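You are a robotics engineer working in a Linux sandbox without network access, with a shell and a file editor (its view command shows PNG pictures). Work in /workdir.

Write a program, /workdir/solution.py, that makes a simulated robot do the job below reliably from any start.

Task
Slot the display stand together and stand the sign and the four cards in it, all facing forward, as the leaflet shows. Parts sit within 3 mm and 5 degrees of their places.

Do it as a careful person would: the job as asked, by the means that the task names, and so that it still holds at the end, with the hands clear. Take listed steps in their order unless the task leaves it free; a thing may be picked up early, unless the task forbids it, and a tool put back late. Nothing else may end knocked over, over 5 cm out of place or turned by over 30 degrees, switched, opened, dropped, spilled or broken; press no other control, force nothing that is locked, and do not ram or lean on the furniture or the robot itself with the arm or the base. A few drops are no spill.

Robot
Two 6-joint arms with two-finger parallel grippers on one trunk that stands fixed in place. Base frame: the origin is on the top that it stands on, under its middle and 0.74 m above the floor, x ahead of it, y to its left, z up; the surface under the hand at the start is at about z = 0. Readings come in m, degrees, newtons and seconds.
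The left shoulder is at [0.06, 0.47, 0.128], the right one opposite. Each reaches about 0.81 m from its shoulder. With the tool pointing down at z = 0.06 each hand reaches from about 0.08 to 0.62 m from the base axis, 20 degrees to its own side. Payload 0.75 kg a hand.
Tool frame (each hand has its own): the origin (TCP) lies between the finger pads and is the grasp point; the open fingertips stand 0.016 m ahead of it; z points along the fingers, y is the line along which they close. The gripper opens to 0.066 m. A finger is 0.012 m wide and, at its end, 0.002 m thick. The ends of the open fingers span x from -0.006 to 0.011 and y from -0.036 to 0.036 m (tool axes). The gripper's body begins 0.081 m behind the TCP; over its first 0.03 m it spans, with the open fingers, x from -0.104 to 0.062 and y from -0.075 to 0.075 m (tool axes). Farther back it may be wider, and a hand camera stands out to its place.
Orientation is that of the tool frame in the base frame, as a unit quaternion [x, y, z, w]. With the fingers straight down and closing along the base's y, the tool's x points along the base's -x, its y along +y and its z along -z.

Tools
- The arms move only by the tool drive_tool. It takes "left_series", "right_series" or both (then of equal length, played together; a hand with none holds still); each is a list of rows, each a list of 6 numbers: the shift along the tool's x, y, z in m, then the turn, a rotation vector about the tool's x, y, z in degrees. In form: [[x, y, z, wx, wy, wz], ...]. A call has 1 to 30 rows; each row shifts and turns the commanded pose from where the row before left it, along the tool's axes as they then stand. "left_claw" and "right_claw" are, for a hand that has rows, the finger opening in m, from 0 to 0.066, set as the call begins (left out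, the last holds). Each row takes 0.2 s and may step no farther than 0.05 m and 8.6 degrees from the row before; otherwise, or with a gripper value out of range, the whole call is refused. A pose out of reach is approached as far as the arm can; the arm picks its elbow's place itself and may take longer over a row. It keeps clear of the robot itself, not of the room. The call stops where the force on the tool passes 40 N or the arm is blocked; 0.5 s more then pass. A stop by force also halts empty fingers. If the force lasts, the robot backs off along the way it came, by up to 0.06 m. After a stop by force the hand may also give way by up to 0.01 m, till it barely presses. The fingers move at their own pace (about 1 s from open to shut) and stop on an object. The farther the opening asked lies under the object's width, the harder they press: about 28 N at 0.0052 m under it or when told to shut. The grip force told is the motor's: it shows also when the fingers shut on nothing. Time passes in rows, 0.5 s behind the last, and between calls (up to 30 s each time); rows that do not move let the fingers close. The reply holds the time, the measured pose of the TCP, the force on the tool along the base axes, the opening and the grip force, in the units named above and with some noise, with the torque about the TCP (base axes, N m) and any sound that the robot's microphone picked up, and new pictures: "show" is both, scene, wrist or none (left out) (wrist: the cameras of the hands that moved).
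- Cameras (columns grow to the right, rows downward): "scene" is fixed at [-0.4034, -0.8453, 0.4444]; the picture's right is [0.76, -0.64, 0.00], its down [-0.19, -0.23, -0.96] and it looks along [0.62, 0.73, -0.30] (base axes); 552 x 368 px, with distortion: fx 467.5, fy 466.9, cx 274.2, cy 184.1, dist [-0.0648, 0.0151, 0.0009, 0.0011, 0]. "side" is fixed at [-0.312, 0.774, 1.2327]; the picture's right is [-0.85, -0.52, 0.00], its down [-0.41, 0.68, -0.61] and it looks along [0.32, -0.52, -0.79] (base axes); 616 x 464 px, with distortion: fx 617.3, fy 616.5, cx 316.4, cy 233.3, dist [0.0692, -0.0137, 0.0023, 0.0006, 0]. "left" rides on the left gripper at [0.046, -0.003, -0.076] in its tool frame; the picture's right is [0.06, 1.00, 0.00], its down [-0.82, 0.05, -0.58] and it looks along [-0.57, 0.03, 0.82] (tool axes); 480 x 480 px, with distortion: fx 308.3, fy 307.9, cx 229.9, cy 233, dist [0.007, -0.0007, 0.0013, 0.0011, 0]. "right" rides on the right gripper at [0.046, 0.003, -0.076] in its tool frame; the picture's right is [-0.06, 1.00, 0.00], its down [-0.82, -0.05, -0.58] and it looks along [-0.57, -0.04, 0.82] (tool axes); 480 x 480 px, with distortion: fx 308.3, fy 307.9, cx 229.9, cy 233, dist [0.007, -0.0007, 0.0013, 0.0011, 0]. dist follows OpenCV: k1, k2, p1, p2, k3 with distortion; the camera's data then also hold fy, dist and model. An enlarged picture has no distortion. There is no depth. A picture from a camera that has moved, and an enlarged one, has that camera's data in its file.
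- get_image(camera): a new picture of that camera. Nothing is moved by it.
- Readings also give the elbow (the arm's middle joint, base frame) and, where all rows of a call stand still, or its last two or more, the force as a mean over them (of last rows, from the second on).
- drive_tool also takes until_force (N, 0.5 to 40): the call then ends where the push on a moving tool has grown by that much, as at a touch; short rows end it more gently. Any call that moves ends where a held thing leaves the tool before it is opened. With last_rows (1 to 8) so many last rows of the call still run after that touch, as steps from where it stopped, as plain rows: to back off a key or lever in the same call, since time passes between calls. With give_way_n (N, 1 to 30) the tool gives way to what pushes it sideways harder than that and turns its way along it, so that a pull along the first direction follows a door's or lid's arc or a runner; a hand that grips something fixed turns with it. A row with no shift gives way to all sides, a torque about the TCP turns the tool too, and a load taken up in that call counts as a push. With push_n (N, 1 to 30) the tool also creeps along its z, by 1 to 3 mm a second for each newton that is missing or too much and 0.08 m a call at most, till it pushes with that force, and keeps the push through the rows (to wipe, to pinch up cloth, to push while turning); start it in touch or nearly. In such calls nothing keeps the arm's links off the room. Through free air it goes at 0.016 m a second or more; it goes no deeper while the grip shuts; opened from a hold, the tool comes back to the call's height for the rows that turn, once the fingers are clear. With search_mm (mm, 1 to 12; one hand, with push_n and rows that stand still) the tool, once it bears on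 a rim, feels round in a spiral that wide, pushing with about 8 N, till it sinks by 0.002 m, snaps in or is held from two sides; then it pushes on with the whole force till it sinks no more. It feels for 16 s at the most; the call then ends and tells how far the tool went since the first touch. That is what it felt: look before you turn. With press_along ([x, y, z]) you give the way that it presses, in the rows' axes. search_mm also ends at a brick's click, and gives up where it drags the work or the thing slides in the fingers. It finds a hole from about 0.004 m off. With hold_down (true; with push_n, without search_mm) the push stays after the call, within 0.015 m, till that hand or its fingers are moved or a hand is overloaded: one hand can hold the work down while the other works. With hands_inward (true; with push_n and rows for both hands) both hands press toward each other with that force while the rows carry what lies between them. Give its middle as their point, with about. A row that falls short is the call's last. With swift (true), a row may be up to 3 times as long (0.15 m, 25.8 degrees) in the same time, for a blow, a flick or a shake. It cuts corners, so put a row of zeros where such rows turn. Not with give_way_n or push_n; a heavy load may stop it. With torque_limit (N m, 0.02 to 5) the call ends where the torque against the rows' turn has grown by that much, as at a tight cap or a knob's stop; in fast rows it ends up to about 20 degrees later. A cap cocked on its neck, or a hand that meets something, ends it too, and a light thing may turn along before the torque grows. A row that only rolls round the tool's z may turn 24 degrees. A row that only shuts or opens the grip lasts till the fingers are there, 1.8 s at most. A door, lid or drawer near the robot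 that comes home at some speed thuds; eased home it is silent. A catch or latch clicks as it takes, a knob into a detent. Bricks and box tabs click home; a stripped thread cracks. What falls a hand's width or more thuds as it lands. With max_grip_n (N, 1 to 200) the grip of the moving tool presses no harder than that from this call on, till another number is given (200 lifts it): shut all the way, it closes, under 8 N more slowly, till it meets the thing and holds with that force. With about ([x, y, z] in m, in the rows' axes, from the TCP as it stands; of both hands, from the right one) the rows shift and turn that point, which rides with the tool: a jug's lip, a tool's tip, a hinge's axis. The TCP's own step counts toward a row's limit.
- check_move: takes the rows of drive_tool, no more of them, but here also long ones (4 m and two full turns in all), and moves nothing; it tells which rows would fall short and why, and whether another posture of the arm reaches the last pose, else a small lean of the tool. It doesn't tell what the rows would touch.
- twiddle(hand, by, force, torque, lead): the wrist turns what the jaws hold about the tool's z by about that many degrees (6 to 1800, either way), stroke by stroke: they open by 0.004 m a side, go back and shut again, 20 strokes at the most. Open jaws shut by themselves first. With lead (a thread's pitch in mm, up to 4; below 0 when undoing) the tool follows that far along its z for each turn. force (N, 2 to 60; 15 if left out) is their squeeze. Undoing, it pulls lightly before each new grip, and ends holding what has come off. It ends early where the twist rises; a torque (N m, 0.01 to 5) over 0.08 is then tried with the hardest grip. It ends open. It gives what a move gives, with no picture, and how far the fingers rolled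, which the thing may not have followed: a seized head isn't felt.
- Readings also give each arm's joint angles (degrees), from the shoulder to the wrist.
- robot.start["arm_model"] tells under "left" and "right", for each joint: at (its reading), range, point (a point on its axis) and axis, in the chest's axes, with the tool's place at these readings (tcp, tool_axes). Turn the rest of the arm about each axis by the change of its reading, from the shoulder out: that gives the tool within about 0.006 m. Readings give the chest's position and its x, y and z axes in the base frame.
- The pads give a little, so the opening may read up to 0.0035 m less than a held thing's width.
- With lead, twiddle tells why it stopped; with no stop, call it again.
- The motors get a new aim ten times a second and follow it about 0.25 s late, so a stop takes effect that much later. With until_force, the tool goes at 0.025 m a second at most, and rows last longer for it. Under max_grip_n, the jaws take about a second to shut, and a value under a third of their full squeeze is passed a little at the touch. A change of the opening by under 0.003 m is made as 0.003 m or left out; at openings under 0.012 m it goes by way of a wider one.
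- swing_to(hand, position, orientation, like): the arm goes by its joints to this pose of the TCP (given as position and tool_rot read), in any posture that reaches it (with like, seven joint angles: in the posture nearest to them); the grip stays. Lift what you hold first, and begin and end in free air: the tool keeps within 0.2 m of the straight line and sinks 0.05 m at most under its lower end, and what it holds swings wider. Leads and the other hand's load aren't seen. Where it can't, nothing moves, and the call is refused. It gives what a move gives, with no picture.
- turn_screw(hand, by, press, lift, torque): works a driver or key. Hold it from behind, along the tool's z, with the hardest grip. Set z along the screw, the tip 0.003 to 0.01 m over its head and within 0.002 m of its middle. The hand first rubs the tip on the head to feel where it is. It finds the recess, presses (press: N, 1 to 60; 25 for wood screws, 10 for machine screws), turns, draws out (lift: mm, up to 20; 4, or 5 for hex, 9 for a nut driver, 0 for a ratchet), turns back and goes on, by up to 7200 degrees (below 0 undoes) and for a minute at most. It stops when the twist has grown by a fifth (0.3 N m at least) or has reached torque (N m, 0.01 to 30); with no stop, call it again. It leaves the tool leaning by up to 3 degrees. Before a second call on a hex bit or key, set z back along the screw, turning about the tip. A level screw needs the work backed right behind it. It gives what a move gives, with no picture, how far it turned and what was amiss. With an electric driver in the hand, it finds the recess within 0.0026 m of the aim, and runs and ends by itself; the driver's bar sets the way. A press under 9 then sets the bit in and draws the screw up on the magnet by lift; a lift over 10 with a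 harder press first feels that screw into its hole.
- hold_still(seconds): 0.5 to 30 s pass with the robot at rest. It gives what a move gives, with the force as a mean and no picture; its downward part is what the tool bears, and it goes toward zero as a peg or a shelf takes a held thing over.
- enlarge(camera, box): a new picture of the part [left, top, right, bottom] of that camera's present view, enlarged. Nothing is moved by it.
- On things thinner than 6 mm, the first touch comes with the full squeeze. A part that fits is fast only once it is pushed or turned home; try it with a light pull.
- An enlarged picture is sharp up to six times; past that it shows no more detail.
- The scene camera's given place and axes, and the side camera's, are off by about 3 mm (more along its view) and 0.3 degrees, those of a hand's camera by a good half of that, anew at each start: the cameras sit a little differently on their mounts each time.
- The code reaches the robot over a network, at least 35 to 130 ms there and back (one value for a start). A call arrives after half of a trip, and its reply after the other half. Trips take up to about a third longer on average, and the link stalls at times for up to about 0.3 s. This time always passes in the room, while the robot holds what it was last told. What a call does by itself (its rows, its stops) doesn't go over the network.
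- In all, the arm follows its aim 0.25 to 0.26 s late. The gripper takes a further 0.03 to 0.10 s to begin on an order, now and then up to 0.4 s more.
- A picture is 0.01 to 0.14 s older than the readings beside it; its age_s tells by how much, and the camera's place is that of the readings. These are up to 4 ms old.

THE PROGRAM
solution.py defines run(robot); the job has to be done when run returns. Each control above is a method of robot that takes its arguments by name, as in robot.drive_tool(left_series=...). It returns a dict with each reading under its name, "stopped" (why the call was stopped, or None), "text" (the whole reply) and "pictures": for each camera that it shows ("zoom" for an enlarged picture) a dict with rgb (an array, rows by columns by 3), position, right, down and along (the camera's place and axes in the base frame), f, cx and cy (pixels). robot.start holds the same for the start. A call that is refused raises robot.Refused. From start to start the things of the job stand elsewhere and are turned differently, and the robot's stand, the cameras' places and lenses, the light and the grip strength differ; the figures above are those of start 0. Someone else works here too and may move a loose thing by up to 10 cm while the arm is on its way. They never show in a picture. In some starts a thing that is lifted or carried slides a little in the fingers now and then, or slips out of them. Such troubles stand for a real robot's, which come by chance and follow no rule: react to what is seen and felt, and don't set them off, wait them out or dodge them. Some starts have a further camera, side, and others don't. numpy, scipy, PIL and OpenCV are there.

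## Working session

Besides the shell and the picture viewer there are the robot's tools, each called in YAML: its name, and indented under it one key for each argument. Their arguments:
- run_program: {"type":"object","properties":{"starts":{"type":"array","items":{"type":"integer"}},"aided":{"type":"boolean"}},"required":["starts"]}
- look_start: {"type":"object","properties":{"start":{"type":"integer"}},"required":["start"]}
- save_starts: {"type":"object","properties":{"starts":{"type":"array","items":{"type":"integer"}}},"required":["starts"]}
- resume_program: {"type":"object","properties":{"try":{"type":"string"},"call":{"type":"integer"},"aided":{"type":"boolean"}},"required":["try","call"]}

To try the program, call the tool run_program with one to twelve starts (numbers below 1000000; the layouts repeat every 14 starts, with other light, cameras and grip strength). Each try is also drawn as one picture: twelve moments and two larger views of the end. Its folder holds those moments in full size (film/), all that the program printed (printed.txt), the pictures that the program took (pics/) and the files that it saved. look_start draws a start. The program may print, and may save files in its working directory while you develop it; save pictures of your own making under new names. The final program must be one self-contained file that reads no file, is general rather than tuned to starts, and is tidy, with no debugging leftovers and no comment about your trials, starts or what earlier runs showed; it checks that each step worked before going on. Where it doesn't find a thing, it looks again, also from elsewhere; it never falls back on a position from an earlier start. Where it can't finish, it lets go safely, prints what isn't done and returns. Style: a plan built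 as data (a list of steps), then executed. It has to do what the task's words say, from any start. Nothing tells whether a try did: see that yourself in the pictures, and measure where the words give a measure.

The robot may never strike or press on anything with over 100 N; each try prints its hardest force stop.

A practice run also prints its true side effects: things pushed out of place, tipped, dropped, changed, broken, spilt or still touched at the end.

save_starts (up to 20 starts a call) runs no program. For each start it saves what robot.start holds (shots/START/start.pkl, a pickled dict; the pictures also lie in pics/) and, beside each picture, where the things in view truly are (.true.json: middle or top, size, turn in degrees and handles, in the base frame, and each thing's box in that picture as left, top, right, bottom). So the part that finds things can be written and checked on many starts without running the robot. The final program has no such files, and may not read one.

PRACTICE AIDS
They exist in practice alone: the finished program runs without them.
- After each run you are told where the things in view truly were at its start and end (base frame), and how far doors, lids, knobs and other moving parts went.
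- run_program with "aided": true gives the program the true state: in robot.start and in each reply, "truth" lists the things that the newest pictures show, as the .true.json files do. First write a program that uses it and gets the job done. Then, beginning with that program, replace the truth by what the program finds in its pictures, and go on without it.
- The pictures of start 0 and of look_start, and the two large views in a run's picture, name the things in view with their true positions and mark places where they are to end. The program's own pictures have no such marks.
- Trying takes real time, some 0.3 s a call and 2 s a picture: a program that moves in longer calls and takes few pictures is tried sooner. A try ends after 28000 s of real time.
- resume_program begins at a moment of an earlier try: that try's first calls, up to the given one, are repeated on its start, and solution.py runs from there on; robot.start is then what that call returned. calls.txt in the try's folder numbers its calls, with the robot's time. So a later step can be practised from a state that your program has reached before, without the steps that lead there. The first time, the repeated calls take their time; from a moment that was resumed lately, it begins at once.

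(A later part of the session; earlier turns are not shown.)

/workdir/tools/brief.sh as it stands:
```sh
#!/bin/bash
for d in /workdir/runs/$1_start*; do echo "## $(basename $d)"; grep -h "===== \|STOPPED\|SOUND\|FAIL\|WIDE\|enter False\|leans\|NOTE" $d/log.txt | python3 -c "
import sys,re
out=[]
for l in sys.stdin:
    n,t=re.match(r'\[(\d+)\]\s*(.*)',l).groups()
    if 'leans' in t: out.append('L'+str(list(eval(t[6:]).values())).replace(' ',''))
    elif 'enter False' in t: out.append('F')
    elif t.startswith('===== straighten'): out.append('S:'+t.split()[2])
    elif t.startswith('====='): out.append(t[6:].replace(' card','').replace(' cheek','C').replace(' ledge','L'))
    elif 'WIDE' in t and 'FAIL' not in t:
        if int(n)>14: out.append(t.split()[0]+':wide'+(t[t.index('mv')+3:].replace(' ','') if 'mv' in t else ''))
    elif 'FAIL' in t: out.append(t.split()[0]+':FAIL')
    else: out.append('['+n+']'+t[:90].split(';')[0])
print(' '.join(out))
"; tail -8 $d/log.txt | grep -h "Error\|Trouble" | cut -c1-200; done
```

run_program:
  starts: [53,54,55,56,57,58,59,60,61,62,63,64]

```text
start 53: the program ran to its end; ended at 545 s after 381 calls; force stops 0; side effects: none; picture: runs/027_start53/film.png
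truly, at the start (base frame, m): oak plinth middle [0.186, -0.013, 0.01], turned -87.0 degrees; stepped cheek middle [0.201, 0.275, 0.054], turned -94.0 degrees; stepped cheek middle [0.196, 0.205, 0.054], turned -94.0 degrees; slotted ledge middle [-0.013, 0.26, 0.019], turned -93.0 degrees; slotted ledge middle [0.043, 0.252, 0.019], turned -96.0 degrees; slotted ledge middle [0.099, 0.243, 0.019], turned -93.0 degrees; green stall card middle [0.072, -0.306, 0.061], turned -95.0 degrees; pink stall card middle [0.012, -0.193, 0.061], turned -95.0 degrees; purple stall card middle [0.002, -0.299, 0.061], turned -95.0 degrees; yellow stall card middle [0.082, -0.2, 0.061], turned -95.0 degrees; stall sign middle [0.15, -0.26, 0.069], turned -95.0 degrees; letter i type block middle [0.377, 0.495, 0.02], turned -98.0 degrees; letter b type block middle [0.377, 0.429, 0.02], turned -96.0 degrees; brass wedge middle [0.441, 0.495, 0.018], turned -95.0 degrees; letter m type block middle [0.313, 0.495, 0.02], turned -87.0 degrees; type board middle [0.345, 0.462, 0.004], turned -90.0 degrees
truly, at the end (base frame, m): oak plinth middle [0.186, -0.013, 0.01], turned -87.0 degrees; stepped cheek middle [0.183, 0.047, 0.054], turned -87.0 degrees; stepped cheek middle [0.189, -0.073, 0.054], turned -87.0 degrees; slotted ledge middle [0.23, -0.01, 0.098], turned -87.0 degrees; slotted ledge middle [0.186, -0.012, 0.068], turned -87.0 degrees; slotted ledge middle [0.142, -0.015, 0.038], turned -87.0 degrees; green stall card middle [0.14, 0.027, 0.09], turned -87.0 degrees; pink stall card middle [0.143, -0.055, 0.09], turned -87.0 degrees; purple stall card middle [0.184, 0.029, 0.12], turned -87.0 degrees; yellow stall card middle [0.188, -0.053, 0.12], turned -87.0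 degrees; stall sign middle [0.231, -0.01, 0.158], turned -87.0 degrees; stall card rack middle [0.078, -0.255, 0.01], turned -95.0 degrees; stand parts board middle [0.119, 0.246, 0.01], turned -94.0 degrees; green t-shirt middle [0.304, -0.292, 0.023], its own corners (two of the hem, then the upper outer ends) [[0.215, -0.312, 0.002], [0.285, -0.371, 0.015], [0.359, -0.38, 0.011], [0.269, -0.191, 0.001]], the middle of its top edge [0.411, -0.325, 0.014], 24% lying open; lantern post middle [0.25, -0.517, 0.065], turned -90.0 degrees; crescent type block middle [0.249, 0.429, 0.02], turned -86.0 degrees
The stand is together, with the sign and the four cards in it.

start 54: the program ran to its end; ended at 593 s after 403 calls; force stops 0; side effects: none; picture: runs/027_start54/film.png
truly, at the start (base frame, m): oak plinth middle [0.138, -0.006, 0.01], turned -88.0 degrees; stepped cheek middle [0.205, 0.275, 0.054], turned -88.0 degrees; stepped cheek middle [0.208, 0.205, 0.054], turned -88.0 degrees; slotted ledge middle [-0.006, 0.235, 0.019], turned -87.0 degrees; slotted ledge middle [0.051, 0.234, 0.019], turned -90.0 degrees; slotted ledge middle [0.107, 0.232, 0.019], turned -86.0 degrees; green stall card middle [0.065, -0.299, 0.061], turned -100.0 degrees; pink stall card middle [0.013, -0.183, 0.061], turned -100.0 degrees; purple stall card middle [-0.004, -0.288, 0.061], turned -100.0 degrees; yellow stall card middle [0.082, -0.195, 0.061], turned -100.0 degrees; stall sign middle [0.146, -0.26, 0.069], turned -100.0 degrees; lantern post middle [0.305, -0.517, 0.065], turned -90.0 degrees; lantern post middle [0.25, -0.517, 0.065], turned -90.0 degrees; purple lantern panel middle [0.356, -0.545, 0.057], turned -90.0 degrees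; lantern post middle [0.305, -0.573, 0.065], turned -90.0 degrees; lantern post middle [0.25, -0.573, 0.065], turned -90.0 degrees
truly, at the end (base frame, m): oak plinth middle [0.138, -0.006, 0.01], turned -88.0 degrees; stepped cheek middle [0.136, 0.054, 0.054], turned -87.0 degrees; stepped cheek middle [0.141, -0.066, 0.054], turned -87.0 degrees; slotted ledge middle [0.182, -0.004, 0.098], turned -88.0 degrees; slotted ledge middle [0.139, -0.006, 0.068], turned -88.0 degrees; slotted ledge middle [0.095, -0.008, 0.038], turned -88.0 degrees; green stall card middle [0.093, 0.032, 0.09], turned -88.0 degrees; pink stall card middle [0.097, -0.05, 0.09], turned -88.0 degrees; purple stall card middle [0.137, 0.035, 0.12], turned -88.0 degrees; yellow stall card middle [0.141, -0.047, 0.12], turned -87.0 degrees; stall sign middle [0.182, -0.005, 0.158], turned -88.0 degrees; stall card rack middle [0.076, -0.249, 0.01], turned -100.0 degrees; stand parts board middle [0.127, 0.237, 0.01], turned -88.0 degrees; green t-shirt middle [0.304, -0.292, 0.023], its own corners (two of the hem, then the upper outer ends) [[0.215, -0.312, 0.002], [0.285, -0.371, 0.015], [0.359, -0.38, 0.011], [0.269, -0.191, 0.001]], the middle of its top edge [0.411, -0.325, 0.014], 24% lying open; lantern post middle [0.25, -0.517, 0.065], turned -90.0 degrees; crescent type block middle [0.249, 0.429, 0.02], turned -86.0 degrees
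The stand is together, with the sign and the four cards in it.

start 55: the program ran to its end; ended at 713 s after 488 calls; force stops 0; side effects: none; picture: runs/027_start55/film.png
truly, at the start (base frame, m): oak plinth middle [0.197, 0.001, 0.01], turned -83.0 degrees; stepped cheek middle [0.198, 0.288, 0.054], turned -90.0 degrees; stepped cheek middle [0.198, 0.218, 0.054], turned -90.0 degrees; slotted ledge middle [-0.014, 0.259, 0.019], turned -89.0 degrees; slotted ledge middle [0.042, 0.254, 0.019], turned -92.0 degrees; slotted ledge middle [0.098, 0.25, 0.019], turned -89.0 degrees; green stall card middle [0.088, -0.299, 0.061], turned -88.0 degrees; pink stall card middle [0.015, -0.195, 0.061], turned -88.0 degrees; purple stall card middle [0.018, -0.301, 0.061], turned -88.0 degrees; yellow stall card middle [0.085, -0.193, 0.061], turned -88.0 degrees; stall sign middle [0.16, -0.244, 0.069], turned -88.0 degrees; display stand leaflet middle [0.505, 0.13, 0.133], turned -91.0 degrees; green t-shirt middle [0.304, -0.292, 0.023], its own corners (two of the hem, then the upper outer ends) [[0.215, -0.312, 0.002], [0.285, -0.371, 0.015], [0.359, -0.38, 0.011], [0.269, -0.191, 0.001]], the middle of its top edge [0.411, -0.325, 0.014], 24% lying open; lantern post middle [0.305, -0.517, 0.065], turned -90.0 degrees; lantern post middle [0.25, -0.517, 0.065], turned -90.0 degrees; purple lantern panel middle [0.356, -0.545, 0.057], turned -90.0 degrees
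truly, at the end (base frame, m): oak plinth middle [0.197, 0.003, 0.01], turned -83.0 degrees; stepped cheek middle [0.19, 0.063, 0.054], turned -83.0 degrees; stepped cheek middle [0.205, -0.056, 0.054], turned -83.0 degrees; slotted ledge middle [0.241, 0.009, 0.098], turned -83.0 degrees; slotted ledge middle [0.197, 0.003, 0.068], turned -83.0 degrees; slotted ledge middle [0.154, -0.002, 0.038], turned -83.0 degrees; green stall card middle [0.149, 0.039, 0.09], turned -83.0 degrees; pink stall card middle [0.159, -0.043, 0.09], turned -83.0 degrees; purple stall card middle [0.192, 0.044, 0.12], turned -83.0 degrees; yellow stall card middle [0.202, -0.037, 0.12], turned -83.0 degrees; stall sign middle [0.24, 0.009, 0.158], turned -83.0 degrees; stall card rack middle [0.088, -0.246, 0.01], turned -88.0 degrees; stand parts board middle [0.118, 0.254, 0.01], turned -90.0 degrees; green t-shirt middle [0.304, -0.292, 0.023], its own corners (two of the hem, then the upper outer ends) [[0.215, -0.312, 0.002], [0.285, -0.371, 0.015], [0.359, -0.38, 0.011], [0.269, -0.191, 0.001]], the middle of its top edge [0.411, -0.325, 0.014], 24% lying open; lantern post middle [0.25, -0.517, 0.065], turned -90.0 degrees; crescent type block middle [0.249, 0.429, 0.02], turned -86.0 degrees
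The stand is together, with the sign and the four cards in it.

start 56: the program ran to its end; ended at 602 s after 415 calls; force stops 0; side effects: none; picture: runs/027_start56/film.png
truly, at the start (base frame, m): oak plinth middle [0.183, -0.013, 0.01], turned -104.0 degrees; stepped cheek middle [0.191, 0.271, 0.054], turned -87.0 degrees; stepped cheek middle [0.195, 0.201, 0.054], turned -87.0 degrees; slotted ledge middle [-0.019, 0.23, 0.019], turned -86.0 degrees; slotted ledge middle [0.037, 0.228, 0.019], turned -89.0 degrees; slotted ledge middle [0.093, 0.227, 0.019], turned -86.0 degrees; green stall card middle [0.077, -0.311, 0.061], turned -96.0 degrees; pink stall card middle [0.019, -0.198, 0.061], turned -96.0 degrees; purple stall card middle [0.008, -0.304, 0.061], turned -96.0 degrees; yellow stall card middle [0.089, -0.206, 0.061], turned -96.0 degrees; stall sign middle [0.156, -0.267, 0.069], turned -96.0 degrees; letter i type block middle [0.377, 0.495, 0.02], turned -98.0 degrees; letter b type block middle [0.377, 0.429, 0.02], turned -96.0 degrees; brass wedge middle [0.441, 0.495, 0.018], turned -95.0 degrees; letter m type block middle [0.313, 0.495, 0.02], turned -87.0 degrees; letter a type block middle [0.313, 0.429, 0.02], turned -93.0 degrees
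truly, at the end (base frame, m): oak plinth middle [0.183, -0.013, 0.01], turned -104.0 degrees; stepped cheek middle [0.197, 0.045, 0.054], turned -104.0 degrees; stepped cheek middle [0.167, -0.071, 0.054], turned -104.0 degrees; slotted ledge middle [0.224, -0.024, 0.098], turned -104.0 degrees; slotted ledge middle [0.182, -0.012, 0.068], turned -104.0 degrees; slotted ledge middle [0.139, -0.002, 0.038], turned -104.0 degrees; green stall card middle [0.149, 0.038, 0.09], turned -105.0 degrees; pink stall card middle [0.129, -0.042, 0.09], turned -104.0 degrees; purple stall card middle [0.192, 0.028, 0.12], turned -104.0 degrees; yellow stall card middle [0.171, -0.053, 0.12], turned -104.0 degrees; stall sign middle [0.226, -0.025, 0.158], turned -104.0 degrees; stall card rack middle [0.085, -0.259, 0.01], turned -96.0 degrees; stand parts board middle [0.113, 0.232, 0.01], turned -87.0 degrees; green t-shirt middle [0.304, -0.292, 0.023], its own corners (two of the hem, then the upper outer ends) [[0.215, -0.312, 0.002], [0.285, -0.371, 0.015], [0.359, -0.38, 0.011], [0.269, -0.191, 0.001]], the middle of its top edge [0.411, -0.325, 0.014], 24% lying open; lantern post middle [0.305, -0.517, 0.065], turned -90.0 degrees; crescent type block middle [0.249, 0.429, 0.02], turned -86.0 degrees
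The stand is together, with the sign and the four cards in it.

start 57: the program ran to its end; ended at 688 s after 457 calls; force stops 0; side effects: none; picture: runs/027_start57/film.png
truly, at the start (base frame, m): oak plinth middle [0.156, -0.006, 0.01], turned -93.0 degrees; stepped cheek middle [0.212, 0.275, 0.054], turned -88.0 degrees; stepped cheek middle [0.214, 0.205, 0.054], turned -88.0 degrees; slotted ledge middle [0.001, 0.236, 0.019], turned -87.0 degrees; slotted ledge middle [0.057, 0.234, 0.019], turned -90.0 degrees; slotted ledge middle [0.113, 0.232, 0.019], turned -86.0 degrees; green stall card middle [0.072, -0.296, 0.061], turned -97.0 degrees; pink stall card middle [0.015, -0.183, 0.061], turned -97.0 degrees; purple stall card middle [0.002, -0.288, 0.061], turned -97.0 degrees; yellow stall card middle [0.084, -0.191, 0.061], turned -97.0 degrees; stall sign middle [0.151, -0.252, 0.069], turned -97.0 degrees; letter i type block middle [0.377, 0.495, 0.02], turned -98.0 degrees; letter b type block middle [0.377, 0.429, 0.02], turned -96.0 degrees; brass wedge middle [0.441, 0.495, 0.018], turned -95.0 degrees; letter m type block middle [0.313, 0.495, 0.02], turned -87.0 degrees; letter a type block middle [0.313, 0.429, 0.02], turned -93.0 degrees
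truly, at the end (base frame, m): oak plinth middle [0.157, -0.006, 0.01], turned -92.0 degrees; stepped cheek middle [0.16, 0.054, 0.054], turned -92.0 degrees; stepped cheek middle [0.155, -0.066, 0.054], turned -92.0 degrees; slotted ledge middle [0.201, -0.008, 0.098], turned -93.0 degrees; slotted ledge middle [0.157, -0.005, 0.068], turned -92.0 degrees; slotted ledge middle [0.113, -0.004, 0.038], turned -93.0 degrees; green stall card middle [0.115, 0.038, 0.09], turned -93.0 degrees; pink stall card middle [0.111, -0.044, 0.09], turned -93.0 degrees; purple stall card middle [0.159, 0.036, 0.12], turned -92.0 degrees; yellow stall card middle [0.155, -0.047, 0.12], turned -92.0 degrees; stall sign middle [0.202, -0.007, 0.158], turned -93.0 degrees; stall card rack middle [0.078, -0.244, 0.01], turned -97.0 degrees; stand parts board middle [0.133, 0.237, 0.01], turned -88.0 degrees; green t-shirt middle [0.304, -0.292, 0.023], its own corners (two of the hem, then the upper outer ends) [[0.215, -0.312, 0.002], [0.285, -0.371, 0.015], [0.359, -0.38, 0.011], [0.269, -0.191, 0.001]], the middle of its top edge [0.411, -0.325, 0.014], 24% lying open; lantern post middle [0.25, -0.517, 0.065], turned -90.0 degrees; crescent type block middle [0.249, 0.429, 0.02], turned -86.0 degrees
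front ledge, attempt 1: the front ledge is not where it was
The stand is together, with the sign and the four cards in it.

start 58: the program ran to its end; ended at 525 s after 344 calls; force stops 0; side effects: none; picture: runs/027_start58/film.png
truly, at the start (base frame, m): oak plinth middle [0.14, 0.015, 0.01], turned -96.0 degrees; stepped cheek middle [0.211, 0.293, 0.054], turned -86.0 degrees; stepped cheek middle [0.216, 0.223, 0.054], turned -86.0 degrees; slotted ledge middle [0.002, 0.248, 0.019], turned -85.0 degrees; slotted ledge middle [0.058, 0.247, 0.019], turned -88.0 degrees; slotted ledge middle [0.114, 0.247, 0.019], turned -84.0 degrees; green stall card middle [0.07, -0.305, 0.061], turned -92.0 degrees; pink stall card middle [0.004, -0.197, 0.061], turned -92.0 degrees; purple stall card middle [0.0, -0.303, 0.061], turned -92.0 degrees; yellow stall card middle [0.074, -0.199, 0.061], turned -92.0 degrees; stall sign middle [0.146, -0.255, 0.069], turned -92.0 degrees; letter i type block middle [0.377, 0.495, 0.02], turned -98.0 degrees; letter b type block middle [0.377, 0.429, 0.02], turned -96.0 degrees; brass wedge middle [0.441, 0.495, 0.018], turned -95.0 degrees; green t-shirt middle [0.304, -0.292, 0.023], its own corners (two of the hem, then the upper outer ends) [[0.215, -0.312, 0.002], [0.285, -0.371, 0.015], [0.359, -0.38, 0.011], [0.269, -0.191, 0.001]], the middle of its top edge [0.411, -0.325, 0.014], 24% lying open; letter m type block middle [0.313, 0.495, 0.02], turned -87.0 degrees
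truly, at the end (base frame, m): oak plinth middle [0.14, 0.015, 0.01], turned -96.0 degrees; stepped cheek middle [0.145, 0.074, 0.054], turned -96.0 degrees; stepped cheek middle [0.134, -0.045, 0.054], turned -96.0 degrees; slotted ledge middle [0.184, 0.01, 0.098], turned -96.0 degrees; slotted ledge middle [0.14, 0.014, 0.068], turned -96.0 degrees; slotted ledge middle [0.096, 0.02, 0.038], turned -96.0 degrees; green stall card middle [0.099, 0.06, 0.09], turned -96.0 degrees; pink stall card middle [0.091, -0.021, 0.09], turned -96.0 degrees; purple stall card middle [0.144, 0.055, 0.12], turned -95.0 degrees; yellow stall card middle [0.136, -0.027, 0.12], turned -96.0 degrees; stall sign middle [0.185, 0.009, 0.158], turned -96.0 degrees; stall card rack middle [0.074, -0.253, 0.01], turned -92.0 degrees; stand parts board middle [0.134, 0.253, 0.01], turned -86.0 degrees; green t-shirt middle [0.304, -0.292, 0.023], its own corners (two of the hem, then the upper outer ends) [[0.215, -0.312, 0.002], [0.285, -0.371, 0.015], [0.359, -0.38, 0.011], [0.269, -0.191, 0.001]], the middle of its top edge [0.411, -0.325, 0.014], 24% lying open; lantern post middle [0.25, -0.517, 0.065], turned -90.0 degrees; crescent type block middle [0.249, 0.429, 0.02], turned -86.0 degrees
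The stand is together, with the sign and the four cards in it.

start 59: the program ran to its end; ended at 518 s after 345 calls; force stops 0; side effects: none; picture: runs/027_start59/film.png
truly, at the start (base frame, m): oak plinth middle [0.179, 0.002, 0.01], turned -87.0 degrees; stepped cheek middle [0.191, 0.281, 0.054], turned -86.0 degrees; stepped cheek middle [0.195, 0.211, 0.054], turned -86.0 degrees; slotted ledge middle [-0.019, 0.236, 0.019], turned -85.0 degrees; slotted ledge middle [0.038, 0.236, 0.019], turned -88.0 degrees; slotted ledge middle [0.094, 0.235, 0.019], turned -85.0 degrees; green stall card middle [0.072, -0.312, 0.061], turned -93.0 degrees; pink stall card middle [0.007, -0.202, 0.061], turned -93.0 degrees; purple stall card middle [0.002, -0.308, 0.061], turned -93.0 degrees; yellow stall card middle [0.077, -0.206, 0.061], turned -93.0 degrees; stall sign middle [0.148, -0.262, 0.069], turned -93.0 degrees; lantern post middle [0.305, -0.517, 0.065], turned -90.0 degrees; letter i type block middle [0.377, 0.495, 0.02], turned -98.0 degrees; letter b type block middle [0.377, 0.429, 0.02], turned -96.0 degrees; brass wedge middle [0.441, 0.495, 0.018], turned -95.0 degrees; lantern post middle [0.25, -0.517, 0.065], turned -90.0 degrees
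truly, at the end (base frame, m): oak plinth middle [0.179, 0.002, 0.01], turned -87.0 degrees; stepped cheek middle [0.176, 0.061, 0.054], turned -87.0 degrees; stepped cheek middle [0.182, -0.058, 0.054], turned -87.0 degrees; slotted ledge middle [0.223, 0.004, 0.098], turned -87.0 degrees; slotted ledge middle [0.179, 0.001, 0.068], turned -87.0 degrees; slotted ledge middle [0.135, -0.001, 0.038], turned -87.0 degrees; green stall card middle [0.133, 0.04, 0.09], turned -87.0 degrees; pink stall card middle [0.138, -0.042, 0.09], turned -86.0 degrees; purple stall card middle [0.177, 0.042, 0.12], turned -87.0 degrees; yellow stall card middle [0.182, -0.039, 0.12], turned -87.0 degrees; stall sign middle [0.222, 0.004, 0.158], turned -87.0 degrees; stall card rack middle [0.076, -0.26, 0.01], turned -92.0 degrees; stand parts board middle [0.113, 0.241, 0.01], turned -86.0 degrees; green t-shirt middle [0.304, -0.292, 0.023], its own corners (two of the hem, then the upper outer ends) [[0.215, -0.312, 0.002], [0.285, -0.371, 0.015], [0.359, -0.38, 0.011], [0.269, -0.191, 0.001]], the middle of its top edge [0.411, -0.325, 0.014], 24% lying open; lantern post middle [0.25, -0.517, 0.065], turned -90.0 degrees; crescent type block middle [0.249, 0.429, 0.02], turned -86.0 degrees
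The stand is together, with the sign and the four cards in it.

start 60: the program ran to its end; ended at 623 s after 444 calls; force stops 0; side effects: none; picture: runs/027_start60/film.png
truly, at the start (base frame, m): oak plinth middle [0.164, -0.014, 0.01], turned -82.0 degrees; stepped cheek middle [0.191, 0.269, 0.054], turned -89.0 degrees; stepped cheek middle [0.192, 0.199, 0.054], turned -89.0 degrees; slotted ledge middle [-0.021, 0.235, 0.019], turned -88.0 degrees; slotted ledge middle [0.035, 0.232, 0.019], turned -91.0 degrees; slotted ledge middle [0.091, 0.229, 0.019], turned -88.0 degrees; green stall card middle [0.061, -0.304, 0.061], turned -94.0 degrees; pink stall card middle [-0.001, -0.193, 0.061], turned -94.0 degrees; purple stall card middle [-0.009, -0.299, 0.061], turned -94.0 degrees; yellow stall card middle [0.069, -0.198, 0.061], turned -94.0 degrees; stall sign middle [0.138, -0.257, 0.069], turned -94.0 degrees; letter i type block middle [0.377, 0.495, 0.02], turned -98.0 degrees; letter b type block middle [0.377, 0.429, 0.02], turned -96.0 degrees; brass wedge middle [0.441, 0.495, 0.018], turned -95.0 degrees; letter m type block middle [0.313, 0.495, 0.02], turned -87.0 degrees; letter a type block middle [0.313, 0.429, 0.02], turned -93.0 degrees
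truly, at the end (base frame, m): oak plinth middle [0.163, -0.013, 0.01], turned -82.0 degrees; stepped cheek middle [0.155, 0.047, 0.054], turned -82.0 degrees; stepped cheek middle [0.171, -0.072, 0.054], turned -82.0 degrees; slotted ledge middle [0.206, -0.007, 0.098], turned -82.0 degrees; slotted ledge middle [0.163, -0.013, 0.068], turned -82.0 degrees; slotted ledge middle [0.119, -0.019, 0.038], turned -82.0 degrees; green stall card middle [0.113, 0.021, 0.09], turned -82.0 degrees; pink stall card middle [0.125, -0.06, 0.09], turned -82.0 degrees; purple stall card middle [0.158, 0.028, 0.12], turned -82.0 degrees; yellow stall card middle [0.168, -0.054, 0.12], turned -82.0 degrees; stall sign middle [0.207, -0.007, 0.158], turned -82.0 degrees; stall card rack middle [0.068, -0.253, 0.01], turned -94.0 degrees; stand parts board middle [0.11, 0.234, 0.01], turned -89.0 degrees; green t-shirt middle [0.304, -0.292, 0.023], its own corners (two of the hem, then the upper outer ends) [[0.215, -0.312, 0.002], [0.285, -0.371, 0.015], [0.359, -0.38, 0.011], [0.269, -0.191, 0.001]], the middle of its top edge [0.411, -0.325, 0.014], 24% lying open; lantern post middle [0.25, -0.517, 0.065], turned -90.0 degrees; lantern post middle [0.305, -0.517, 0.065], turned -90.0 degrees
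The stand is together, with the sign and the four cards in it.

start 61: the program ran to its end; ended at 661 s after 430 calls; force stops 0; side effects: none; picture: runs/027_start61/film.png
truly, at the start (base frame, m): oak plinth middle [0.174, -0.01, 0.01], turned -87.0 degrees; stepped cheek middle [0.212, 0.268, 0.054], turned -97.0 degrees; stepped cheek middle [0.204, 0.198, 0.054], turned -97.0 degrees; slotted ledge middle [-0.002, 0.262, 0.019], turned -96.0 degrees; slotted ledge middle [0.053, 0.251, 0.019], turned -99.0 degrees; slotted ledge middle [0.108, 0.241, 0.019], turned -95.0 degrees; green stall card middle [0.061, -0.31, 0.061], turned -93.0 degrees; pink stall card middle [-0.003, -0.2, 0.061], turned -93.0 degrees; purple stall card middle [-0.009, -0.306, 0.061], turned -93.0 degrees; yellow stall card middle [0.067, -0.204, 0.061], turned -93.0 degrees; stall sign middle [0.138, -0.261, 0.069], turned -93.0 degrees; lantern post middle [0.305, -0.517, 0.065], turned -90.0 degrees; letter i type block middle [0.377, 0.495, 0.02], turned -98.0 degrees; letter b type block middle [0.377, 0.429, 0.02], turned -96.0 degrees; brass wedge middle [0.441, 0.495, 0.018], turned -95.0 degrees; lantern post middle [0.25, -0.517, 0.065], turned -90.0 degrees
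truly, at the end (base frame, m): oak plinth middle [0.174, -0.01, 0.01], turned -87.0 degrees; stepped cheek middle [0.171, 0.05, 0.054], turned -87.0 degrees; stepped cheek middle [0.177, -0.07, 0.054], turned -87.0 degrees; slotted ledge middle [0.218, -0.008, 0.098], turned -87.0 degrees; slotted ledge middle [0.174, -0.01, 0.068], turned -87.0 degrees; slotted ledge middle [0.131, -0.012, 0.038], turned -87.0 degrees; green stall card middle [0.129, 0.029, 0.09], turned -87.0 degrees; pink stall card middle [0.132, -0.053, 0.09], turned -87.0 degrees; purple stall card middle [0.173, 0.031, 0.12], turned -87.0 degrees; yellow stall card middle [0.177, -0.051, 0.12], turned -87.0 degrees; stall sign middle [0.219, -0.007, 0.158], turned -87.0 degrees; stall card rack middle [0.066, -0.257, 0.01], turned -93.0 degrees; stand parts board middle [0.128, 0.242, 0.01], turned -97.0 degrees; green t-shirt middle [0.304, -0.292, 0.023], its own corners (two of the hem, then the upper outer ends) [[0.215, -0.312, 0.002], [0.285, -0.371, 0.015], [0.359, -0.38, 0.011], [0.269, -0.191, 0.001]], the middle of its top edge [0.411, -0.325, 0.014], 24% lying open; lantern post middle [0.25, -0.517, 0.065], turned -90.0 degrees; lantern post middle [0.305, -0.517, 0.065], turned -90.0 degrees
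front ledge, attempt 1: the front ledge is not where it was
The stand is together, with the sign and the four cards in it.

start 62: the program ran to its end; ended at 620 s after 376 calls; force stops 0; side effects: none; picture: runs/027_start62/film.png
truly, at the start (base frame, m): oak plinth middle [0.181, -0.008, 0.01], turned -95.0 degrees; stepped cheek middle [0.202, 0.288, 0.054], turned -83.0 degrees; stepped cheek middle [0.21, 0.219, 0.054], turned -83.0 degrees; slotted ledge middle [-0.005, 0.231, 0.019], turned -82.0 degrees; slotted ledge middle [0.051, 0.234, 0.019], turned -85.0 degrees; slotted ledge middle [0.107, 0.237, 0.019], turned -81.0 degrees; green stall card middle [0.08, -0.312, 0.061], turned -88.0 degrees; pink stall card middle [0.007, -0.208, 0.061], turned -88.0 degrees; purple stall card middle [0.01, -0.314, 0.061], turned -88.0 degrees; yellow stall card middle [0.077, -0.206, 0.061], turned -88.0 degrees; stall sign middle [0.152, -0.256, 0.069], turned -88.0 degrees; green t-shirt middle [0.304, -0.292, 0.023], its own corners (two of the hem, then the upper outer ends) [[0.215, -0.312, 0.002], [0.285, -0.371, 0.015], [0.359, -0.38, 0.011], [0.269, -0.191, 0.001]], the middle of its top edge [0.411, -0.325, 0.014], 24% lying open; display stand leaflet middle [0.572, -0.135, 0.133], turned -78.0 degrees; lantern post middle [0.25, -0.517, 0.065], turned -90.0 degrees; lantern post middle [0.305, -0.517, 0.065], turned -90.0 degrees; stand parts board middle [0.127, 0.244, 0.01], turned -83.0 degrees
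truly, at the end (base frame, m): oak plinth middle [0.181, -0.005, 0.01], turned -95.0 degrees; stepped cheek middle [0.187, 0.055, 0.054], turned -95.0 degrees; stepped cheek middle [0.176, -0.064, 0.054], turned -95.0 degrees; slotted ledge middle [0.226, -0.008, 0.098], turned -95.0 degrees; slotted ledge middle [0.182, -0.004, 0.068], turned -95.0 degrees; slotted ledge middle [0.138, -0.001, 0.038], turned -95.0 degrees; green stall card middle [0.141, 0.04, 0.09], turned -95.0 degrees; pink stall card middle [0.135, -0.041, 0.09], turned -95.0 degrees; purple stall card middle [0.186, 0.036, 0.12], turned -95.0 degrees; yellow stall card middle [0.179, -0.045, 0.12], turned -95.0 degrees; stall sign middle [0.227, -0.009, 0.158], turned -95.0 degrees; stall card rack middle [0.081, -0.259, 0.01], turned -88.0 degrees; stand parts board middle [0.127, 0.244, 0.01], turned -83.0 degrees; green t-shirt middle [0.304, -0.292, 0.023], its own corners (two of the hem, then the upper outer ends) [[0.215, -0.312, 0.002], [0.285, -0.371, 0.015], [0.359, -0.38, 0.011], [0.269, -0.191, 0.001]], the middle of its top edge [0.411, -0.325, 0.014], 24% lying open; lantern post middle [0.25, -0.517, 0.065], turned -90.0 degrees; crescent type block middle [0.249, 0.429, 0.02], turned -86.0 degrees
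middle ledge, attempt 1: the middle ledge is not where it was
The stand is together, with the sign and the four cards in it.

start 63: the program ran to its end; ended at 1480 s after 1124 calls; force stops 0; side effects: stand purple on the floor; picture: runs/027_start63/film.png
truly, at the start (base frame, m): oak plinth middle [0.165, -0.013, 0.01], turned -89.0 degrees; stepped cheek middle [0.209, 0.27, 0.054], turned -94.0 degrees; stepped cheek middle [0.204, 0.2, 0.054], turned -94.0 degrees; slotted ledge middle [-0.005, 0.253, 0.019], turned -93.0 degrees; slotted ledge middle [0.051, 0.245, 0.019], turned -96.0 degrees; slotted ledge middle [0.107, 0.238, 0.019], turned -92.0 degrees; green stall card middle [0.081, -0.311, 0.061], turned -97.0 degrees; pink stall card middle [0.024, -0.198, 0.061], turned -97.0 degrees; purple stall card middle [0.011, -0.303, 0.061], turned -97.0 degrees; yellow stall card middle [0.094, -0.206, 0.061], turned -97.0 degrees; stall sign middle [0.16, -0.268, 0.069], turned -97.0 degrees; lantern post middle [0.305, -0.517, 0.065], turned -90.0 degrees; lantern post middle [0.25, -0.517, 0.065], turned -90.0 degrees; letter i type block middle [0.377, 0.495, 0.02], turned -98.0 degrees; purple lantern panel middle [0.356, -0.545, 0.057], turned -90.0 degrees; letter b type block middle [0.377, 0.429, 0.02], turned -96.0 degrees
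truly, at the end (base frame, m): oak plinth middle [0.183, -0.013, 0.01], turned -95.0 degrees; stepped cheek middle [0.189, 0.046, 0.054], turned -95.0 degrees; stepped cheek middle [0.178, -0.073, 0.054], turned -95.0 degrees; slotted ledge middle [0.227, -0.018, 0.098], turned -95.0 degrees; slotted ledge middle [0.183, -0.014, 0.068], turned -95.0 degrees; slotted ledge middle [0.14, -0.009, 0.038], turned -95.0 degrees; green stall card middle [0.053, -0.312, 0.06], turned -94.0 degrees; pink stall card middle [-0.009, -0.201, 0.06], turned -94.0 degrees; purple stall card middle [-0.143, -0.289, -0.218], turned -89.0 degrees; yellow stall card middle [0.064, -0.207, 0.061], turned -94.0 degrees; stall sign middle [0.222, -0.017, 0.158], turned -95.0 degrees; stall card rack middle [0.06, -0.259, 0.01], turned -94.0 degrees; stand parts board middle [0.127, 0.24, 0.01], turned -94.0 degrees; green t-shirt middle [0.304, -0.292, 0.023], its own corners (two of the hem, then the upper outer ends) [[0.215, -0.312, 0.002], [0.285, -0.371, 0.015], [0.359, -0.38, 0.011], [0.269, -0.191, 0.001]], the middle of its top edge [0.411, -0.325, 0.014], 24% lying open; lantern post middle [0.25, -0.517, 0.065], turned -90.0 degrees; lantern post middle [0.25, -0.573, 0.065], turned -90.0 degrees
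purple card, attempt 1: the purple card does not go in
purple card, attempt 2: the purple card does not go in
purple card, attempt 3: the purple card does not go in
purple card, attempt 4: the purple card does not go in
purple card, attempt 5: the purple card does not go in
purple card, attempt 6: the purple card does not go in
purple card, attempt 7: the purple card does not go in
purple card, attempt 8: the purple card does not go in
purple card, attempt 9: the purple card does not go in
Stopped: the purple card could not be fitted
Not done: sign, purple card, yellow card, green card, pink card

start 64: the program ran to its end; ended at 307 s after 154 calls; force stops 0; side effects: none; picture: runs/027_start64/film.png
truly, at the start (base frame, m): oak plinth middle [0.151, -0.011, 0.01], turned -90.0 degrees; stepped cheek middle [0.196, 0.266, 0.054], turned -91.0 degrees; stepped cheek middle [0.195, 0.196, 0.054], turned -91.0 degrees; slotted ledge middle [-0.017, 0.239, 0.019], turned -90.0 degrees; slotted ledge middle [0.039, 0.234, 0.019], turned -93.0 degrees; slotted ledge middle [0.095, 0.229, 0.019], turned -90.0 degrees; green stall card middle [0.064, -0.301, 0.061], turned -93.0 degrees; pink stall card middle [0.0, -0.191, 0.061], turned -93.0 degrees; purple stall card middle [-0.006, -0.297, 0.061], turned -93.0 degrees; yellow stall card middle [0.07, -0.195, 0.061], turned -93.0 degrees; stall sign middle [0.14, -0.252, 0.069], turned -93.0 degrees; letter i type block middle [0.377, 0.495, 0.02], turned -98.0 degrees; letter b type block middle [0.377, 0.429, 0.02], turned -96.0 degrees; brass wedge middle [0.441, 0.495, 0.018], turned -95.0 degrees; letter m type block middle [0.313, 0.495, 0.02], turned -87.0 degrees; type board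 middle [0.345, 0.462, 0.004], turned -90.0 degrees
truly, at the end (base frame, m): oak plinth middle [0.151, -0.009, 0.01], turned -90.0 degrees; stepped cheek middle [0.151, 0.05, 0.054], turned -90.0 degrees; stepped cheek middle [0.151, -0.07, 0.054], turned -90.0 degrees; slotted ledge middle [-0.017, 0.239, 0.019], turned -90.0 degrees; slotted ledge middle [0.039, 0.234, 0.019], turned -93.0 degrees; slotted ledge middle [0.098, 0.252, 0.021], turned -89.0 degrees; green stall card middle [0.064, -0.301, 0.061], turned -93.0 degrees; pink stall card middle [0.0, -0.191, 0.061], turned -93.0 degrees; purple stall card middle [-0.006, -0.297, 0.061], turned -93.0 degrees; yellow stall card middle [0.07, -0.195, 0.061], turned -93.0 degrees; stall sign middle [0.14, -0.252, 0.069], turned -93.0 degrees; stand parts board middle [0.115, 0.233, 0.01], turned -91.0 degrees; stall card rack middle [0.069, -0.248, 0.01], turned -93.0 degrees; crescent type block middle [0.249, 0.429, 0.02], turned -86.0 degrees; letter a type block middle [0.313, 0.429, 0.02], turned -93.0 degrees; letter a type block middle [0.249, 0.495, 0.02], turned 82.0 degrees
front ledge, attempt 1: the front ledge or the stand is not where it should be
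front ledge, attempt 2: the front ledge or the stand is not where it should be
front ledge, attempt 3: the front ledge or the stand is not where it should be
front ledge, attempt 4: the front ledge or the stand is not where it should be
front ledge, attempt 5: the front ledge or the stand is not where it should be
front ledge, attempt 6: the front ledge or the stand is not where it should be
front ledge, attempt 7: the front ledge or the stand is not where it should be
front ledge, attempt 8: the front ledge or the stand is not where it should be
front ledge, attempt 9: the front ledge or the stand is not where it should be
Stopped: the front ledge could not be fitted
Not done: front ledge, middle ledge, top ledge, sign, purple card, yellow card, green card, pink card
```

```bash
cd /workdir && tools/brief.sh 027 | cut -c1-620 | sed 's/NOTE The stand is.*//; s/look[0-9]*:wide\[[^]]*\]/w/g'; awk '/===== front ledge/,/attempt 3/' runs/027_start64/log.txt | cut -c1-200
```

```text
## 027_start53
rightC F leftC frontL middleL F topL sign purple yellow green pink finish w L[0.3,0.5,0.4,-0.4,-0.8] [381]
## 027_start54
rightC leftC frontL look21:FAIL w middleL topL sign purple yellow w green pink finish L[-0.9,5.6,0.4,1.2,0.2] S:green L[5.5,5.5,0.6,-0.2,0.1] S:purple L[5.6,0.7,0.4,-0.2,0.1] S:sign L[0.1,0.4,0.3,-0.2,0.0] [403]
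## 027_start55
rightC leftC frontL middleL topL sign purple w yellow green pink finish L[5.2,-2.8,0.2,1.0,2.9] S:pink L[5.2,-3.9,0.3,1.0,0.2] S:green L[5.3,0.8,0.8,-0.4,5.2] S:pink w L[5.6,0.9,0.7,-0.4,-0.2] S:sign L[-1.1,1.0,0.7,-0.4,-0.2] S:purple w L[5.2,0.3,2.4,-0.3,-0.1] S:yellow w L[5.6,0.3,0.6,-0.3,-0.1] S:sign L[-0.6,0.3,0.5,-0.3,-0.2] [488]
## 027_start56
rightC leftC frontL middleL topL sign F purple yellow green pink finish w L[3.1,-0.2,0.1,-0.1,0.3] S:sign L[-1.4,0.0,0.2,-0.1,0.0] S:sign L[0.6,0.1,0.2,-0.2,0.1] [415]
## 027_start57
rightC w F leftC frontL look20:FAIL [103]NOTE front ledge, attempt 1: the front ledge is not where it was recover middleL F topL sign w w purple yellow green w pink w finish w L[-5.0,0.3,0.3,-0.1,2.3] S:pink L[-4.9,0.2,0.2,-0.3,-0.4] S:sign L[1.1,0.1,0.2,-0.3,-0.4] [457]
## 027_start58
rightC leftC frontL middleL topL sign purple yellow w w green pink finish w L[-5.4,0.5,0.2,0.1,-0.1] S:sign L[0.8,0.4,0.2,0.1,-0.2] [344]
## 027_start59
rightC leftC frontL middleL topL sign purple yellow green pink finish L[5.1,-3.9,0.5,-0.2,-0.0] S:purple w L[5.4,0.2,0.4,-0.2,-0.2] S:sign L[-0.7,0.5,0.3,-0.2,-0.2] [345]
## 027_start60
rightC leftC frontL middleL topL sign w F purple yellow green w F pink finish L[-4.6,-4.9,0.6,-0.3,-0.4] S:purple w L[-4.6,0.5,0.6,-0.3,-0.2] S:sign L[1.1,0.5,0.5,-0.3,-0.3] [444]
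## 027_start61
rightC leftC frontL look18:FAIL [77]NOTE front ledge, attempt 1: the front ledge is not where it was recover middleL topL F sign purple w yellow green w F w w pink finish w L[0.2,0.6,-4.9,-0.2,1.0] S:pink L[0.3,0.5,0.4,-5.5,-0.3] S:green L[0.1,0.4,0.2,-0.6,-0.2] [430]
## 027_start62
rightC leftC frontL middleL look23:FAIL [118]NOTE middle ledge, attempt 1: the middle ledge is not where it was recover topL sign purple yellow green pink finish w L[-5.5,0.0,0.8,2.6,-0.1] S:green w L[-5.2,0.2,0.4,-0.2,-0.1] S:sign L[1.0,0.3,0.5,-0.2,-0.2] [376]
## 027_start63
rightC leftC frontL middleL topL sign w purple w F w F w F w F [291]NOTE purple card, attempt 1: the purple card does not go in recover FIND plinth w w w F w w F w F F [413]NOTE purple card, attemp
## 027_start64
rightC leftC frontL look19:FAIL look20:FAIL [93]NOTE front ledge, attempt 1: the front ledge or the stand is not where it should be recover FIND plinth look22:FAIL look23:FAIL [100]NOTE front ledge, attempt 2: the front ledge or the stand is not where it should be recover FIND plinth look25:FAIL look26:FAIL [107]NOTE front ledge, attempt 3: the front ledge or the stand is not where it should be recover FIND plinth look28:FAIL look29:FAIL [114]NOTE front ledge, attempt 4: the front ledge or the stand is not where it should be recover FIND plinth look31:FAIL look32:FAIL [121]NOTE front ledge, attempt 5: the front l
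[81] ===== front ledge
[82]   move left [95.7, 228.5, 66.4] err [-0.5, -0.8, 1.3, -0.0, -0.0, -0.1]
[83]   grip 0.066 0.0659 0.0
[84] look18 OK 1.5s z2=2 plin:80/54 chee:72/11 chee:72/52 *ledg:62/164 ledg:83/111 mv [-0.4, -0.6, 0.8, 0.0, 0.0, -0.1]
[85]   move left [95.3, 228.5, 60.4] err [-0.5, 0.7, -0.3, -0.1, 0.2, 0.0]
[86]   move left [95.3, 228.5, 54.4] err [-0.4, 0.1, 0.4, 0.2, -0.0, 0.1]
[88]   move left [95.3, 228.5, 28.4] err [0.3, 0.1, -0.4, -0.0, -0.0, 0.1]
[89]   grip 0 0.0211 33.3
[90]   move left [95.5, 229.0, 53.6] err [0.5, -0.1, 2.1, 0.1, 0.1, -0.0]
[91]   move left [96.2, -3.9, 83.2] err [0.3, -0.8, -1.0, 0.1, 0.2, 0.0]
[93] look19 FAIL 3.7s z2=6 WIDE *plin:78/136 chee:68/107 chee:66/64 *ledg:19/308 yell:78/33 mv [0.2, 2.2, -6.7, -1.2, -0.7, -0.6]
[93] look20 FAIL 3.9s z2=27 WIDE *plin:76/135 chee:67/117 chee:77/67 *ledg:22/261 yell:80/33 mv [-0.8, 24.0, -7.5, -5.6, -0.2, -1.5]
[93] NOTE front ledge, attempt 1: the front ledge or the stand is not where it should be
[93] ===== recover
[94]   move left [95.9, -3.8, 114.8] err [-0.4, -0.8, -1.4, 0.1, -0.1, -0.1]
[94] ===== FIND plinth
[95]   move right [170.0, -200.0, 260.0] err [-1.1, 0.8, -0.3, 0.2, -0.0, -0.1]
[96] look21 OK 1.2s z2=5 *plin:73/56 *chee:72/57 *chee:72/22 ledg:21/37 sign:84/30 yell:85/35 pink:87/24 mv [1.5, -1.7, -1.7, -0.2, -0.2, -0.1]
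[97]   move right [42.2, -220.1, 200.0] err [0.6, -0.3, 0.2, 0.1, -0.1, -0.1]
[98]   move left [96.4, -4.2, 83.6] err [-0.7, 1.7, 0.7, 0.2, -0.1, -0.2]
[100] look22 FAIL 3.4s z2=6 *plin:78/146 chee:66/111 chee:70/54 *ledg:15/312 yell:96/22 mv [-0.9, 2.8, 0.0, 0.3, -0.1, 0.2]
[100] look23 FAIL 3.5s z2=9 WIDE *plin:78/147 chee:67/119 chee:70/58 *ledg:21/248 yell:96/22 mv [0.5, 29.3, -5.2, -2.7, -0.5, -0.1]
[100] NOTE front ledge, attempt 2: the front ledge or the stand is not where it should be
[100] ===== recover
[101]   move left [98.6, -4.6, 112.9] err [-0.6, 0.1, -0.5, -0.1, -0.2, -0.1]
[101] ===== FIND plinth
[102]   move right [170.0, -200.0, 260.0] err [2.4, 0.7, -0.9, -0.0, 0.1, -0.0]
[103] look24 OK 1.1s z2=2 *plin:75/57 *chee:72/60 *chee:83/21 ledg:20/41 sign:88/31 yell:83/33 pink:87/25 mv [0.7, -0.9, -1.0, -0.2, -0.1, 0.0]
[104]   move right [42.2, -220.2, 200.0] err [0.4, 0.5, 0.2, -0.4, 0.2, 0.0]
[105]   move left [96.2, -5.3, 84.2] err [1.4, 0.5, 1.9, 0.0, -0.0, -0.1]
[107] look25 FAIL 3.1s z2=14 WIDE *plin:76/145 chee:67/113 chee:66/58 *ledg:20/303 yell:95/23 mv [-0.7, 7.0, -3.8, -1.8, 1.2, 0.3]
[107] look26 FAIL 3.7s z2=9 WIDE *plin:76/145 chee:67/114 chee:65/59 *ledg:23/256 yell:95/23 mv [-0.8, 24.0, -4.2, -5.4, 0.1, -0.5]
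[107] NOTE front ledge, attempt 3: the front ledge or the stand is not where it should be
```

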